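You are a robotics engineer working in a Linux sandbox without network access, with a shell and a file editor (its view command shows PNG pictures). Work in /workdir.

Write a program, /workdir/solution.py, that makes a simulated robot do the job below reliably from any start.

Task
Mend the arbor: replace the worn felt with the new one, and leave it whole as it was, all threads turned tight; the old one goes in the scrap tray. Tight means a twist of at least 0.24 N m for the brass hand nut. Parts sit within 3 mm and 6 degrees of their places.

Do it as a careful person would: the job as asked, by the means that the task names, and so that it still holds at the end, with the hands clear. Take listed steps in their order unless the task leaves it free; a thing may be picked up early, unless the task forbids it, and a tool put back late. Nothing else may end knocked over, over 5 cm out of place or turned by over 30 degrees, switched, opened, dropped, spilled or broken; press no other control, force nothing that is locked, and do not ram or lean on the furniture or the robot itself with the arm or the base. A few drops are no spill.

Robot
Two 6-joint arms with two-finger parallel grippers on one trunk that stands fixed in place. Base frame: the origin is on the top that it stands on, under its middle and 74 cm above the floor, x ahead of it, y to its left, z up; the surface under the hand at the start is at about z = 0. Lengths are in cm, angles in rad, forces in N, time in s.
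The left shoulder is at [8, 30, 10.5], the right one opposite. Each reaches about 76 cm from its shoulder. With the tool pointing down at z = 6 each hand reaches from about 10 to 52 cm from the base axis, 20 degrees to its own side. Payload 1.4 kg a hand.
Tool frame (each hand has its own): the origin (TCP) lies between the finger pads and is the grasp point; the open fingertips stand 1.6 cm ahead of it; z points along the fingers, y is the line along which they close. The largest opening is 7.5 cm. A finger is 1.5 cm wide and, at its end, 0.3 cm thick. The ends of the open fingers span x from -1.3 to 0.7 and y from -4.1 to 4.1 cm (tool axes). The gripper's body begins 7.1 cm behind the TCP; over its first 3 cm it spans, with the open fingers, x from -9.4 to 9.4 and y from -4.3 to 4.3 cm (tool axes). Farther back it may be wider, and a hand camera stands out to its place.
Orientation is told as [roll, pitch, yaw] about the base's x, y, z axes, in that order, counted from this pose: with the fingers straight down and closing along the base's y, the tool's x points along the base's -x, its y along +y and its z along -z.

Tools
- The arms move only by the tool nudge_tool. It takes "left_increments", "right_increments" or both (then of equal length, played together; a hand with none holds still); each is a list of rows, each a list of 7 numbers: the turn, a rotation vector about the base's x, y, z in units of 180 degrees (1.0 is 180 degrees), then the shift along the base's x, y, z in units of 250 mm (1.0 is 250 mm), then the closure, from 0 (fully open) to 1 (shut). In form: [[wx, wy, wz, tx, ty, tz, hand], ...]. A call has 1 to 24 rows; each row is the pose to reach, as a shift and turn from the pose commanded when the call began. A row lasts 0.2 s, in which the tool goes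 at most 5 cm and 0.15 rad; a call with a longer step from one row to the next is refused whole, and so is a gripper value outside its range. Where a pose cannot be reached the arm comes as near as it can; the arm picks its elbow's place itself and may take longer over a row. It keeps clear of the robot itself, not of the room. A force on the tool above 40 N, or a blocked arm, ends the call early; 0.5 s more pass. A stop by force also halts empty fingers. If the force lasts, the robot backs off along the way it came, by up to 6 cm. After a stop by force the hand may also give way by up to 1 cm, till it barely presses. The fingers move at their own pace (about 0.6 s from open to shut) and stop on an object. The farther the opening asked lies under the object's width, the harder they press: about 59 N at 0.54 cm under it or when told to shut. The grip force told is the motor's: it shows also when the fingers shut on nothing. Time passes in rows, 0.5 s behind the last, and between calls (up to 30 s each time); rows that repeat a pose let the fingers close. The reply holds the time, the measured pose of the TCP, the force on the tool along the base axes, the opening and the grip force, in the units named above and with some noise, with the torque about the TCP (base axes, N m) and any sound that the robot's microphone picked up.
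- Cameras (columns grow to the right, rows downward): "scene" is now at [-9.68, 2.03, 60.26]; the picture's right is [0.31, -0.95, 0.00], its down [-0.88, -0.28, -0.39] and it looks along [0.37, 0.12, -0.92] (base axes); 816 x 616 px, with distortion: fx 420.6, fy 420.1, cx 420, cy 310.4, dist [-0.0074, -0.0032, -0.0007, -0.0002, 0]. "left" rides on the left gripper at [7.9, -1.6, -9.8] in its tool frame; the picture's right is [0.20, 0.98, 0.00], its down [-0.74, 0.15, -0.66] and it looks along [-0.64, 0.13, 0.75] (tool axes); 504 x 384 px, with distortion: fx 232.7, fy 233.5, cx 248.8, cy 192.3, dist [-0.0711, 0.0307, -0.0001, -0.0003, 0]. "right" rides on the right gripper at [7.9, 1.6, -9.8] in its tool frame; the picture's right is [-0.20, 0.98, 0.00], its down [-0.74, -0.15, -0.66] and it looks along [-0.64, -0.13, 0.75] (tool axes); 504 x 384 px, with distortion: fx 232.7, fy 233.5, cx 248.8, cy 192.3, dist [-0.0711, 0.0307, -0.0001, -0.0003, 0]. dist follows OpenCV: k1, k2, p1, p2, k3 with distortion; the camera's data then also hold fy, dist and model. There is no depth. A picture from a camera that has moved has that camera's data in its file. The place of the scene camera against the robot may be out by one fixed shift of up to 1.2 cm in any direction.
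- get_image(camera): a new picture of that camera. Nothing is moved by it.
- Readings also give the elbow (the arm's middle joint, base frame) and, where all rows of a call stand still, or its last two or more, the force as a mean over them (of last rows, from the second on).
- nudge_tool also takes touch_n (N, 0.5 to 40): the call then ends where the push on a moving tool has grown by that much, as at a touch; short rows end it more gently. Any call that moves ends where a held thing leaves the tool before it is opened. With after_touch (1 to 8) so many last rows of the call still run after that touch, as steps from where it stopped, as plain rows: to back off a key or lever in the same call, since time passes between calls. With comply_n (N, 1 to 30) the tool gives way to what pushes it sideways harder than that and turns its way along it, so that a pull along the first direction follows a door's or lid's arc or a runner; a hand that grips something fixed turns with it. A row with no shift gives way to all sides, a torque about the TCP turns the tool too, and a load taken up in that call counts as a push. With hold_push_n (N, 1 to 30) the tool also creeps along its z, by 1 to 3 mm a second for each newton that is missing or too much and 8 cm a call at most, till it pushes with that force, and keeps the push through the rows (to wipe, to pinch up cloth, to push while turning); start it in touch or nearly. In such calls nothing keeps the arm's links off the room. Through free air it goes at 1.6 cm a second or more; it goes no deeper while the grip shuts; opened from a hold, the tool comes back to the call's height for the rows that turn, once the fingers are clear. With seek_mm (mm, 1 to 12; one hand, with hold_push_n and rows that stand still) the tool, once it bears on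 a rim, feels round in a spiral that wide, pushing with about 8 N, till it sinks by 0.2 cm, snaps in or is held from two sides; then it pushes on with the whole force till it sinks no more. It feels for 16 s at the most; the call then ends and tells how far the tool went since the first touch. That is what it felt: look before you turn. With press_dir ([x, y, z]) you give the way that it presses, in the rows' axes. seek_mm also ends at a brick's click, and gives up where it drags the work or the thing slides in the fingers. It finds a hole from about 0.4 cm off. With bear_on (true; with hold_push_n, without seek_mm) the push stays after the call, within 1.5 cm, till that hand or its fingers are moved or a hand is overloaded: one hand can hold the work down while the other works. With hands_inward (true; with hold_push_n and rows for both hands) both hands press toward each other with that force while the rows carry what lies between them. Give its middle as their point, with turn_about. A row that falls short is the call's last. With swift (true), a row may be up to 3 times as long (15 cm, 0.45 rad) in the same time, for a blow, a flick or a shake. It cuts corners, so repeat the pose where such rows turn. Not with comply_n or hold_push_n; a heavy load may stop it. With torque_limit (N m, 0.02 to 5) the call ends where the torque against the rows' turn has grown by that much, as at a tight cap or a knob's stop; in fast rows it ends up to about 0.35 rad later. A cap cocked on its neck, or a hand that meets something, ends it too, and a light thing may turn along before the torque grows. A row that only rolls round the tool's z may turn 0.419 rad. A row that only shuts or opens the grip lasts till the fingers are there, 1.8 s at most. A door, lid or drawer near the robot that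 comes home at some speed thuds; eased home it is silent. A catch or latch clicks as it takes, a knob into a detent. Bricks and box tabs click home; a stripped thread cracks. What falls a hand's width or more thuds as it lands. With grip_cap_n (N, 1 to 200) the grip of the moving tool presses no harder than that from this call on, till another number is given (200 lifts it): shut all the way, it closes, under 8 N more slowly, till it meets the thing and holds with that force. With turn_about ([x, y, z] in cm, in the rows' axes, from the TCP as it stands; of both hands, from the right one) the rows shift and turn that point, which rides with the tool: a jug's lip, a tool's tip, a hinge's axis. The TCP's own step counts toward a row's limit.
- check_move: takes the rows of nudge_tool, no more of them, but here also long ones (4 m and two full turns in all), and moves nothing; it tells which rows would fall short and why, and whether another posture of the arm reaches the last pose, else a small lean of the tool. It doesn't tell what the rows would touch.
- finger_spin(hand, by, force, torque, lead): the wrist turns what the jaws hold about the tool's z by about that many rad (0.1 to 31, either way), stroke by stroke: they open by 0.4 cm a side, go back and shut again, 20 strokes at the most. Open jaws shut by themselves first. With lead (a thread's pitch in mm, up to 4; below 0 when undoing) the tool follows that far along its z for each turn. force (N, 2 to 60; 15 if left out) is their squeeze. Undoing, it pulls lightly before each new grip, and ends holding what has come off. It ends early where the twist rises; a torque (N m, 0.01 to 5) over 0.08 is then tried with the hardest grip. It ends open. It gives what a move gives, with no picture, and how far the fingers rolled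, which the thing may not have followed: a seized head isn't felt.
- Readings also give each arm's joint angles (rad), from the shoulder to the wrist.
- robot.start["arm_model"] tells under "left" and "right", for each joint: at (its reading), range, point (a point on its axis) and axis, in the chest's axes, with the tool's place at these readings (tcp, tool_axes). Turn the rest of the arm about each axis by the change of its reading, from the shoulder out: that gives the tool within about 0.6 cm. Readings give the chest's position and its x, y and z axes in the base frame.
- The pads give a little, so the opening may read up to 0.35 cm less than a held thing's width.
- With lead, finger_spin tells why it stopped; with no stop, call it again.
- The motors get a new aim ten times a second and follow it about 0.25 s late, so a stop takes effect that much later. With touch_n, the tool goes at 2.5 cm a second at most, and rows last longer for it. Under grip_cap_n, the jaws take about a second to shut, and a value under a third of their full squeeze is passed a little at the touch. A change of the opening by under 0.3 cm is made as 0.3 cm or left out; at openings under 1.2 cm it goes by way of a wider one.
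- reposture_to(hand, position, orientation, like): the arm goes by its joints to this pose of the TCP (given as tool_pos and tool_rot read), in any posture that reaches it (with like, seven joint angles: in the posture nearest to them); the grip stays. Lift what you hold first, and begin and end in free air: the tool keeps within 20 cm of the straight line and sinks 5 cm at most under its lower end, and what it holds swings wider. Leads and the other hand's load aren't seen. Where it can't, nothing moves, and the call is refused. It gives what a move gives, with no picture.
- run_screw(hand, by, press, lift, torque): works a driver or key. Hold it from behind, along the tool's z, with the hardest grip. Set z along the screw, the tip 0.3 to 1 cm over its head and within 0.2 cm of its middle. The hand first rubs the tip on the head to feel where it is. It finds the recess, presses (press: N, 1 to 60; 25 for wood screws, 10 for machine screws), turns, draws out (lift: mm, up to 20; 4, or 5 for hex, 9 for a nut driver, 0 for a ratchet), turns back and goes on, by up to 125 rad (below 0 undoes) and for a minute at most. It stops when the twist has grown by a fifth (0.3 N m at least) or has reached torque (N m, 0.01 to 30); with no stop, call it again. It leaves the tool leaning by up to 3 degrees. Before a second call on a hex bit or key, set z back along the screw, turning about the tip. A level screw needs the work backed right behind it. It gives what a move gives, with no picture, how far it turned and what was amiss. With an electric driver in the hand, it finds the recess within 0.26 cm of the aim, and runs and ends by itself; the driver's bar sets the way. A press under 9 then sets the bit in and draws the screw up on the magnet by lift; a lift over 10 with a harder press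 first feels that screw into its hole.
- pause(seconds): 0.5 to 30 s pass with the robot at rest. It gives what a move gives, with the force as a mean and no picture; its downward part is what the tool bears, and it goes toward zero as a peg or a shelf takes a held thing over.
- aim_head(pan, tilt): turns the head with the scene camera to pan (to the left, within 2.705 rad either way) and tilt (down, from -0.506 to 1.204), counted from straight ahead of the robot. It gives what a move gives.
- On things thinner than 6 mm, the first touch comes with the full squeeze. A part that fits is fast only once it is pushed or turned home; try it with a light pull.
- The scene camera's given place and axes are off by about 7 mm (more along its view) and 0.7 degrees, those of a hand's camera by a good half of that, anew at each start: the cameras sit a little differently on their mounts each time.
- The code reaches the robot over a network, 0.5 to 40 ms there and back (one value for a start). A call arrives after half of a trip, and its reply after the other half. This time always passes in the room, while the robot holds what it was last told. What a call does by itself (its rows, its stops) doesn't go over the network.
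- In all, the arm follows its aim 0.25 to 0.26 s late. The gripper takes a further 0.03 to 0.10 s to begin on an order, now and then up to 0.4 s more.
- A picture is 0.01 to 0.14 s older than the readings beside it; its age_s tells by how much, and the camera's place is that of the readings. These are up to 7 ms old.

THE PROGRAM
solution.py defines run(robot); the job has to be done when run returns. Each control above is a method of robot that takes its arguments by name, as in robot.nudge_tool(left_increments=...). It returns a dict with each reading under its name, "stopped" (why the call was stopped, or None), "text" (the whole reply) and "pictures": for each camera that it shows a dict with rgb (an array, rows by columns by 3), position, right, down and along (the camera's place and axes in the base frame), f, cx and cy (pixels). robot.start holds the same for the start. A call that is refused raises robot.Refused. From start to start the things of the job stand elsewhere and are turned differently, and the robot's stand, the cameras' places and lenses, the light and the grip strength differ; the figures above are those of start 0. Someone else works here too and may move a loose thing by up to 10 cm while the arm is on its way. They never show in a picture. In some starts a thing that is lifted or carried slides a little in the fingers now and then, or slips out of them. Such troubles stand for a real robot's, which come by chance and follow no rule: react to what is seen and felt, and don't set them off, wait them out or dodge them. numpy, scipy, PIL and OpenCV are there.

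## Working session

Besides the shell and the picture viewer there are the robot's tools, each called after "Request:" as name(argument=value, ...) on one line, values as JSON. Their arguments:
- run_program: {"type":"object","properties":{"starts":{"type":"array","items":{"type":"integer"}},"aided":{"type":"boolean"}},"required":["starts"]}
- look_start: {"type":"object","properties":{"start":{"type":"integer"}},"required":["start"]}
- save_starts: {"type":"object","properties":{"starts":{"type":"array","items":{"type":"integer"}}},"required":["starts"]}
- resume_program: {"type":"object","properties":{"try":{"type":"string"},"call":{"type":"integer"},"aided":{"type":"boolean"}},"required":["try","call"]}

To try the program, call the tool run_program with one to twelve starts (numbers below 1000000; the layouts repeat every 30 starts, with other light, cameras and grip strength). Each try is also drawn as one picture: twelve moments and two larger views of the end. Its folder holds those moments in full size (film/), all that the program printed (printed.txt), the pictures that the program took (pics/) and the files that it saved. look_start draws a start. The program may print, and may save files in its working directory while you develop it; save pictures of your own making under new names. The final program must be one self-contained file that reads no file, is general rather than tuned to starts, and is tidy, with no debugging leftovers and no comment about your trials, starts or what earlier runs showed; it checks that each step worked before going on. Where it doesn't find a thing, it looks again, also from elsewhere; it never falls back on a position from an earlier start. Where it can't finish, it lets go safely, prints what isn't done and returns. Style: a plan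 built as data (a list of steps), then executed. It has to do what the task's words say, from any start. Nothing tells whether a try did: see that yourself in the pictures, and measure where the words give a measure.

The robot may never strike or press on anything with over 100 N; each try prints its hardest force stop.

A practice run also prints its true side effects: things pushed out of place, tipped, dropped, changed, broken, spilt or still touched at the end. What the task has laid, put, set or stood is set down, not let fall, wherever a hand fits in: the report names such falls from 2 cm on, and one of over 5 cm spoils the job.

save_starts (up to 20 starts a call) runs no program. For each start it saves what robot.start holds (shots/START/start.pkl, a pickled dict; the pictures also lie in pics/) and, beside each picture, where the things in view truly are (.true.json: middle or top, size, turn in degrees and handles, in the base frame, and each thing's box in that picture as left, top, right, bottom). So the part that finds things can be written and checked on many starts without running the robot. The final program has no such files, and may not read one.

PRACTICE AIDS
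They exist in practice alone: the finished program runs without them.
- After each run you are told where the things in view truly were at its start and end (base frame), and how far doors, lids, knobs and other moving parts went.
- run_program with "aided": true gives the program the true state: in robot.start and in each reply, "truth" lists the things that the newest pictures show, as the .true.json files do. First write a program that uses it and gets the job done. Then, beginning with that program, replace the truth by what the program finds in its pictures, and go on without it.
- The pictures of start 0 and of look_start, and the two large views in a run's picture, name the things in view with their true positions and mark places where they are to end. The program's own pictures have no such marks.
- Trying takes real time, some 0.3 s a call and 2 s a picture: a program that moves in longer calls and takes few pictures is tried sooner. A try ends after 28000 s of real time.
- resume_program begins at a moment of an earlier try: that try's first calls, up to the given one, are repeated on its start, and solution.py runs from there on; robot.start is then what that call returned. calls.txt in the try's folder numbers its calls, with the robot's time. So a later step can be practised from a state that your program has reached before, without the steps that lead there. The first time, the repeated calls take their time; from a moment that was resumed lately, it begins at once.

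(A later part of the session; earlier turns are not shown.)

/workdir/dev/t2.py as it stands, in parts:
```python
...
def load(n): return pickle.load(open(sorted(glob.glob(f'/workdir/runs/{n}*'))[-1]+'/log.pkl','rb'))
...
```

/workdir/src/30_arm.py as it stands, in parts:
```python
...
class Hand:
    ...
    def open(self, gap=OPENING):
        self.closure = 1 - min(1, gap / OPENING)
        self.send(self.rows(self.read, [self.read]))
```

```bash
cd /workdir; cat runs/014_start2/printed.txt | head -20; cat runs/012_start2/trace.txt | cut -c1-210 | sed -n 1,60p
```

```text
none mean [ 0.12  0.   -0.03  0.1  -0.01  0.22] sd [0.07 0.05 0.05 0.13 0.09 0.05 0.12 0.24 0.21 0.12 0.04 0.16]
a mean [ 0.11 -0.01 -0.    0.25 -0.15  0.44] sd [0.04 0.05 0.02 0.11 0.09 0.11 0.08 0.17 0.19 0.13 0.09 0.11]
b mean [ 0.1   0.03 -0.03  0.24 -0.19  0.47] sd [0.02 0.03 0.03 0.12 0.17 0.07 0.07 0.13 0.15 0.17 0.15 0.09]
c mean [ 0.1   0.05 -0.03  0.29 -0.17  0.51] sd [0.03 0.03 0.03 0.08 0.12 0.05 0.08 0.11 0.1  0.09 0.09 0.07]
d mean [ 0.07  0.02 -0.04  0.29 -0.27  0.63] sd [0.04 0.05 0.04 0.12 0.07 0.1  0.11 0.17 0.11 0.1  0.04 0.09]
calls 51 real 52 cpu 4 troubles []
survey
  #1 pic scene [('new f', [25.6, 18.8, 1.3], 0), ('steel', [19.0, 7.0, 11.5], 0), ('brass', [19.0, 7.0, 12.9], 0), ('worn ', [19.0, 7.0, 9.7], 0)]
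  find [18.09  6.14  0.11] tilt[ 0.2 -0. ] [(0.93, 370), (0.26, 390), (0.29, 367), (0.68, 355)]
  find [ 14.32 -10.87  -0.02] tilt[0.4 0.2] [(0.6, 96), (0.82, 96), (0.43, 96), (0.24, 96)]
  find [36.03  3.51  0.53] tilt[ 0.1 -0.5] [(0.68, 120), (0.36, 89), (0.49, 120), (0.23, 105)]
  find [24.75 18.    2.47] tilt[-0.1 -0. ] [(0.99, 101)]
 map_mat .
calibrate
  #2 t3 n1 d [0. 0. 0.] w0.00 -> [30.59 29.69 12.75] yaw0.000 F [-0.7, -0.2, -0.3] Mz -0.04 gap 7.49
 travel (16.28,9.71,16.80,0)
   #3 t6 n10 d [-14.31 -19.98   4.05] w-1.10 -> [16.33  9.61 16.85] yaw-1.101 F [3.1, -3.3, 2.5] Mz -0.07 gap 7.49
  #4 pic left
  #5 pic left
 travel (18.09,6.14,16.80,1.40)
   #6 t10 n15 d [ 2.67 -2.92  0.19] w1.36 -> [18.93  6.73 17.01] yaw0.255 F [0.8, -1.5, 1.0] Mz -0.01 gap 7.49
   #7 pic left
  arbor [ 0.06  0.01 -0.03] tilt[ 0.  -0.1] [(0.91, 331)] tool [17.99  6.13 16.83]
 travel (18.09,6.14,16.80,-1.40)
   #8 t15 n21 d [-0.02 -0.34  0.07] w-2.79 -> [18.97  6.46 17.  ] yaw-2.532 F [0.8, -0.3, -0.8] Mz 0.02 gap 7.49
   #9 pic left
  arbor [-0.   -0.04  0.07] tilt[-0.   0.2] [(0.91, 333)] tool [17.98  6.38 16.68]
unscrew brass hand nut
 regrip_nut -1.45 50
     #10 pic left
    arbor [ 0.01 -0.03  0.05] tilt[-0.   0.2] [(0.91, 333)] tool [17.99  6.37 16.66]
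    #11 t16 n3 d [ 0.22 -0.16 -2.53] w-0.06 -> [19.09  6.25 14.53] yaw-2.595 F [1.5, -3.1, 1.8] Mz -0.01 gap 7.49
     #12 pic left
    arbor [ 0.   -0.05  0.02] tilt[-0.1  0.2] [(0.89, 336)] tool [18.13  6.2  14.17]
  steer = [18.2   6.22 14.07] tilt[ 0.1 -0.2]
  grip brass hand nut [-0.15  0.    0.15] tilt[0. 0.] 50
    #13 t18 n1 d [0. 0. 0.] w0.00 -> [19.12  6.25 14.52] yaw-2.593 F [0.9, -3.1, 2.1] Mz -0.01 gap 3.51
 turn_nut 2.90
   #14 t23 n21 d [-0.11  0.18 -0.03] w2.90 -> [18.95  6.66 14.34] yaw0.284 F [0.4, 0.0, 0.3] Mz -0.05 gap 3.51
 regrip_nut -1.45 25
  let_go
    #15 t24 n1 d [0. 0. 0.] w0.00 -> [19.03  6.56 14.35] yaw0.293 F [0.8, -0.5, 0.0] Mz -0.03 gap 4.99
   #16 t29 n21 d [-0.01 -0.04  0.14] w-2.75 -> [19.09  6.43 14.59] yaw-2.445 F [1.6, -4.4, 3.3] Mz 0.07 gap 4.99
   #17 t30 n1 d [-0.   -0.02  0.02] w-0.13 -> [19.06  6.44 14.57] yaw-2.573 F [-0.8, 1.9, -1.7] Mz 0.05 gap 4.99
     #18 pic left [('steel', [19.0, 7.0, 11.4], 0), ('brass', [19.0, 7.0, 13.0], 0)]
    arbor [-0.02  0.02  0.04] tilt[0.  0.1] [(0.9, 321)] tool [18.1   6.4  14.22]
    #19 t30 n1 d [ 0.1  -0.14 -0.04] w-0.02 -> [19.13  6.29 14.55] yaw-2.595 F [0.4, -3.4, 2.0] Mz 0.0 gap 4.99
     #20 pic left
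    arbor [-0.01 -0.03  0.03] tilt[-0.   0.1] [(0.87, 328)] tool [18.17  6.25 14.16]
  steer = [18.19  6.23 14.16] tilt[ 0.  -0.1]
  grip brass hand nut [-0.15  0.    0.15] tilt[0. 0.] 25
    #21 t32 n1 d [0. 0. 0.] w0.00 -> [19.22  6.32 14.58] yaw-2.595 F [1.0, -1.8, 0.2] Mz 0.04 gap 3.51
 turn_nut 2.90
   #22 t37 n21 d [-0.1   0.18 -0.02] w2.90 -> [18.99  6.68 14.42] yaw0.287 F [-0.5, 0.6, -0.1] Mz -0.09 gap 3.47
 regrip_nut -1.45 25
  let_go
    #23 t38 n1 d [0. 0. 0.] w0.00 -> [19.03  6.59 14.56] yaw0.295 F [0.8, -1.7, -0.2] Mz -0.05 gap 4.95
   #24 t42 n21 d [-0.02 -0.06  0.03] w-2.75 -> [19.    6.32 14.6 ] yaw-2.449 F [0.4, -1.8, 0.9] Mz 0.02 gap 4.95
   #25 t43 n1 d [-0.   -0.02  0.02] w-0.13 -> [19.14  6.31 14.66] yaw-2.580 F [0.4, -0.6, 0.3] Mz 0.04 gap 4.95
     #26 pic left [('brass', [19.0, 7.0, 13.1], 0)]
    arbor [-0.05 -0.02  0.01] tilt[-0.   0.1] [(0.9, 330)] tool [18.17  6.27 14.28]
  steer = [18.16  6.23 14.22] tilt[ 0.  -0.1]
  grip brass hand nut [-0.15  0.    0.15] tilt[0. 0.] 25
    #27 t45 n1 d [0. 0. 0.] w0.00 -> [19.12  6.27 14.64] yaw-2.581 F [2.2, -1.5, 2.0] Mz 0.0 gap 3.55
 turn_nut 2.90
   #28 t50 n21 d [-0.1   0.19 -0.01] w2.90 -> [18.87  6.65 14.49] yaw0.300 F [2.9, -1.9, 0.9] Mz -0.1 gap 3.55
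```

```bash
cd /workdir; cat runs/012_start2/trace.txt | cut -c1-200 | sed -n 235,345p; python3 - <<'EOF'
import pickle
L=pickle.load(open('/workdir/runs/012_start2/log.pkl','rb'))
m=L[0][2]['arm_model']['left']
for k,v in m.items(): print(k,v)
EOF
```

```text
 nut_comes_off
   #123 t197 n3 d [-0.   0.   0.6] w-0.00 -> [18.94  6.74 15.19] yaw0.288 F [-1.9, 2.6, -6.8] Mz -0.02 gap 3.55
   #124 t198 n2 d [ 0.  -0.  -0.6] w0.00 -> [18.94  6.68 15.19] yaw0.288 F [1.5, -1.3, 0.5] Mz -0.1 gap 3.55
 nut_comes_off = False
 regrip_nut -1.45 25
  let_go
    #125 t199 n1 d [0. 0. 0.] w0.00 -> [18.99  6.58 15.2 ] yaw0.290 F [0.1, -1.3, 0.2] Mz -0.02 gap 5.07
   #126 t204 n21 d [ 0.03 -0.04  0.29] w-2.75 -> [19.05  6.45 15.68] yaw-2.451 F [0.9, -3.7, 2.1] Mz 0.09 gap 5.07
   #127 t204 n1 d [-0.   -0.03  0.02] w-0.13 -> [19.    6.56 15.68] yaw-2.578 F [-1.1, 3.7, -3.5] Mz 0.07 gap 5.07
     #128 pic left [('brass', [19.0, 7.0, 14.0], 0)]
    arbor [-0.01  0.04 -0.01] tilt[ 0.  -0.1] [(0.87, 328)] tool [18.02  6.46 15.3 ]
    #129 t205 n1 d [ 0.18 -0.22 -0.2 ] w-0.01 -> [19.11  6.31 15.56] yaw-2.593 F [-0.6, 0.6, -0.6] Mz -0.01 gap 5.07
     #130 pic left
    arbor [ 0.03 -0.01  0.  ] tilt[-0.  0.] [(0.89, 335)] tool [18.16  6.23 15.18]
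  steer = [18.24  6.22 15.1 ] tilt[ 0. -0.]
  grip brass hand nut [-0.15  0.    0.15] tilt[0. 0.] 25
    #131 t207 n1 d [0. 0. 0.] w0.00 -> [19.14  6.27 15.51] yaw-2.597 F [-0.1, -0.4, -0.4] Mz 0.01 gap 3.47
 turn_nut 2.90
   #132 t212 n21 d [-0.19  0.21 -0.02] w2.90 -> [19.    6.66 15.33] yaw0.297 F [1.3, -3.0, 1.4] Mz -0.07 gap 3.47
 nut_comes_off
   #133 t213 n3 d [-0.   0.   0.6] w-0.00 -> [19.07  6.62 15.78] yaw0.302 F [-1.7, -0.1, -2.0] Mz 0.03 gap 3.47
 nut_comes_off = True
 lift_off
   #134 t214 n2 d [-0.01  0.01  1.33] w-0.00 -> [18.99  6.61 17.16] yaw0.300 F [-1.5, 1.3, -2.4] Mz 0.0 gap 3.47
   #135 pic left [('brass', [19.1, 6.9, 15.9], 1)]
   grasp [-0.11  0.    0.24] tilt[0.6 0. ] [(0.87, 63)]
lay_aside brass hand nut
 set_down array 0.00 array
  landing array . array
  landing = ([26.  -1.5  7.5  0.8],[26.   -1.5   2.14  0.8 ])
  travel [26.  -1.5  7.5  0.8]
    #137 t220 n12 d [ 7.84 -7.64 -9.43] w-0.54 -> [26.75 -1.03  7.76] yaw-0.239 F [-0.6, 1.5, -1.4] Mz 0.02 gap 3.47
   #138 pic left [('brass', [26.9, -0.5, 6.4], 0)]
   grasp [-0.12 -0.    0.26] tilt[1.3 0. ] [(0.95, 64)]
   #139 t221 n3 d [ 0.07  0.01 -4.39] w-0.00 -> [26.88 -1.11  3.49] yaw-0.241 F [-4.2, 3.8, -0.6] Mz 0.05 gap 3.47
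   #140 t222 n5 d [-0.12  0.08 -1.22] w0.00 -> [26.8  -0.97  2.32] yaw-0.239 F [-5.3, 5.3, -1.7] Mz 0.09 gap 3.47
  let_go
    #141 t223 n1 d [0. 0. 0.] w0.00 -> [26.77 -1.04  2.3 ] yaw-0.241 F [0.4, -1.0, 0.6] Mz -0.05 gap 5.07
   #142 t225 n4 d [-0.03  0.04  5.46] w-0.00 -> [26.73 -0.88  7.5 ] yaw-0.241 F [-0.8, 1.8, -2.0] Mz -0.01 gap 5.07
lay_aside steel flange
 take_off steel flange
   #143 t226 n1 d [0. 0. 0.] w0.00 -> [26.7  -0.87  7.53] yaw-0.243 F [0.7, 0.5, -0.3] Mz -0.05 gap 7.45
  travel (18.09,6.14,16.80,0)
    #144 t228 n11 d [-7.69  7.52  9.54] w-0.90 -> [19.05  6.39 17.34] yaw-1.134 F [0.9, -0.7, -1.2] Mz 0.04 gap 7.45
     #145 pic left [('brass', [26.9, -0.5, 1.0], 0)]
    arbor [-0.1  -0.01  0.  ] tilt[ 0.2 -0.2] [(0.84, 302)] tool [17.97  5.93 17.06]
    #146 t230 n5 d [ 0.01  0.27 -4.31] w-0.01 -> [18.91  6.81 13.01] yaw-1.145 F [0.7, -2.4, 1.0] Mz 0.03 gap 7.45
     #147 pic left
    arbor [-0.04 -0.06 -0.05] tilt[ 0.  -0.1] [(0.86, 295)] tool [17.81  6.38 12.75]
    #148 t231 n1 d [ 0.18 -0.2  -0.05] w0.00 -> [19.1   6.62 13.  ] yaw-1.150 F [-0.1, -2.9, 1.2] Mz 0.07 gap 7.45
     #149 pic left
    arbor [-0.01 -0.05 -0.02] tilt[ 0.1 -0.1] [(0.81, 295)] tool [17.99  6.19 12.75]
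  steer = [18.02  6.2  12.73] tilt[-0.1  0.1]
  grip steel flange [-0.15  0.    0.75] tilt[0. 0.]
    #150 t234 n1 d [0. 0. 0.] w0.00 -> [19.12  6.61 12.99] yaw-1.152 F [-0.8, 2.7, 0.9] Mz 0.0 gap 4.13
  lift_off
    #151 t235 n6 d [-0.02  0.05  4.09] w-0.00 -> [19.14  6.58 16.95] yaw-1.152 F [-2.3, 3.8, -4.4] Mz -0.02 gap 4.13
    #152 pic left [('steel', [19.1, 6.9, 15.4], 0)]
    grasp [-0.18  0.    0.86] tilt[0.1 0. ] [(0.87, 70)]
 set_down array 0.00 array
  landing array . array
  landing = ([15.5 19.5  7.5  0.8],[15.5  19.5   1.96  0.8 ])
  travel [15.5 19.5  7.5  0.8]
    #154 t241 n14 d [-2.11 13.68 -9.29] w1.07 -> [17.13 20.31  7.76] yaw-0.079 F [1.1, -1.1, 0.4] Mz 0.0 gap 4.13
   #155 pic left [('steel', [17.1, 20.4, 6.5], 1)]
   grasp [-0.23  0.01  0.93] tilt[0.6 0. ] [(0.87, 70)]
   #156 t242 n4 d [-0.36 -0.05 -4.55] w-0.00 -> [16.66 20.35  3.27] yaw-0.075 F [-1.3, 1.4, -1.9] Mz -0.02 gap 4.13
   #157 t244 n4 d [ 0.06 -0.12 -1.18] w-0.00 -> [16.82 20.2   2.16] yaw-0.075 F [-0.2, -0.4, -0.1] Mz -0.01 gap 4.13
  let_go
    #158 t245 n1 d [0. 0. 0.] w0.00 -> [16.8  20.15  2.13] yaw-0.073 F [-2.7, 0.8, -0.1] Mz 0.02 gap 5.62
   #159 t246 n4 d [-0.06  0.04  5.59] w0.00 -> [16.73 20.31  7.54] yaw-0.082 F [-0.4, -1.1, -1.8] Mz 0.01 gap 5.62
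scrap worn felt
 take_off worn felt
   #160 t247 n1 d [0. 0. 0.] w0.00 -> [16.71 20.23  7.67] yaw-0.082 F [0.2, 0.6, -0.4] Mz 0.03 gap 7.49
  travel (18.09,6.14,16.80,0)
    #161 t251 n14 d [  2.27 -13.62   9.4 ] w-1.06 -> [19.02  6.64 17.05] yaw-1.143 F [-1.9, 1.5, -1.5] Mz -0.01 gap 7.49
     #162 pic left [('steel', [16.8, 20.3, 0.6], 0)]
    arbor [-0.03  0.01 -0.  ] tilt[ 0.2 -0.1] [(0.89, 223)] tool [17.97  6.14 16.8 ]
    #163 t253 n7 d [ 0.09  0.05 -6.1 ] w0.00 -> [19.02  6.55 11.12] yaw-1.141 F [0.8, 0.0, 0.3] Mz 0.01 gap 7.49
     #164 pic left
    arbor [-0.04 -0.06 -0.03] tilt[ 0.1 -0.1] [(0.83, 225)] tool [17.91  6.16 10.85]
    #165 t254 n1 d [ 0.08  0.04 -0.17] w0.00 -> [19.11  6.66 10.97] yaw-1.143 F [0.4, 0.0, 0.4] Mz 0.01 gap 7.49
     #166 pic left
    arbor [-0.05 -0.01 -0.02] tilt[ 0.2 -0.2] [(0.87, 227)] tool [18.03  6.3  10.72]
  steer = [18.    6.23 10.68] tilt[-0.2  0.2]
  grip worn felt [-0.15  0.   -0.2 ] tilt[0. 0.]
    #167 t256 n1 d [0. 0. 0.] w0.00 -> [19.09  6.64 10.93] yaw-1.138 F [-3.8, 3.0, 1.0] Mz 0.05 gap 5.58
  lift_off
    #168 t258 n8 d [-0.04  0.08  6.14] w-0.00 -> [19.11  6.74 16.94] yaw-1.138 F [-0.6, -1.4, -1.5] Mz 0.04 gap 5.69
    #169 pic left [('worn ', [19.0, 7.0, 15.6], 0)]
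    grasp [-0.21 -0.   -0.14] tilt[0.7 0. ] [(0.86, 72)]
 set_down ([ 14.32 -10.87   0.  ]) 0.40
  landing array . array
  landing = ([ 14.32 -10.87   7.5    0.  ],[ 14.32 -10.87   2.76   0.  ])
  travel [ 14.32 -10.87   7.5    0.  ]
    #171 t270 n10 d [ -4.26 -17.22  -9.13] w-0.27 -> [ 14.87 -10.43   7.87] yaw-1.406 F [0.0, 0.1, -1.2] Mz 0.02 gap 5.69
   #172 pic left [('worn ', [15.2, -9.8, 6.1], 0)]
   grasp [-0.22 -0.   -0.12] tilt[0.8 0. ] [(0.9, 72)]
   #173 t271 n3 d [-0.03  0.04 -3.79] w0.00 -> [ 14.81 -10.48   4.1 ] yaw-1.407 F [0.9, -0.4, 0.7] Mz -0.03 gap 5.69
   #174 t273 n4 d [-0.16  0.16 -1.15] w-0.00 -> [ 14.72 -10.42   3.46] yaw-1.407 F [1.5, -2.9, 2.7] Mz -0.02 gap 5.69
  let_go
    #175 t274 n1 d [0. 0. 0.] w0.00 -> [ 14.71 -10.39   3.33] yaw-1.407 F [0.3, -1.6, 1.6] Mz -0.01 gap 7.22
   #176 t275 n3 d [-0.01  0.06  4.49] w-0.00 -> [ 14.65 -10.25   7.23] yaw-1.409 F [-0.3, -0.7, -2.5] Mz -0.05 gap 7.22
slip_on new felt
 pick_up new felt
   #177 t276 n1 d [0. 0. 0.] w0.00 -> [ 14.7  -10.25   7.33] yaw-1.407 F [0.3, 0.4, -0.7] Mz -0.01 gap 7.49
  landing array . array
  landing = ([24.75 18.    7.5   0.19],[24.75 18.    2.27  0.19])
  travel [24.75 18.    7.5   0.19]
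    #179 t280 n17 d [11.48 28.81  0.42] w0.99 -> [26.18 18.52  7.78] yaw-0.424 F [1.1, -0.5, 0.2] Mz 0.02 gap 7.49
    #180 pic left [('worn ', [15.2, -9.6, 1.7], 0)]
at [0.00681, 0.08133, 0.0, 1.73451, 1.34094, 1.56556, 0.00698]
range [[-2.58309, 3.01942], [-1.53589, 2.05949], [0.0, 0.0], [0.03491, 3.05433], [-1.53589, 1.53589], [0.03491, 3.10669], [-2.05949, 2.05949]]
point [[6.0, 30.0, -4.09], [8.0, 29.98, 0.0], [8.0, 29.98, 0.0], [10.14, 29.97, 26.32], [35.37, 29.8, 26.2], [39.2, 29.77, 18.74], [35.2, 29.78, 15.27]]
axis [[0.0, 0.0, -1.0], [0.0068, 1.0, 0.0], [0.0, 0.0, 0.0], [0.0068, 1.0, 0.0], [0.0068, 1.0, 0.0], [0.9999, -0.0068, -0.0151], [0.0151, 0.0051, 0.9999]]
slides [False, False, False, False, False, False, False]
tcp [30.6, 29.71, 2.24]
tool_axes [[-0.9999, -0.0002, 0.0151], [-0.0003, 1.0, -0.0051], [-0.0151, -0.0051, -0.9999]]
```

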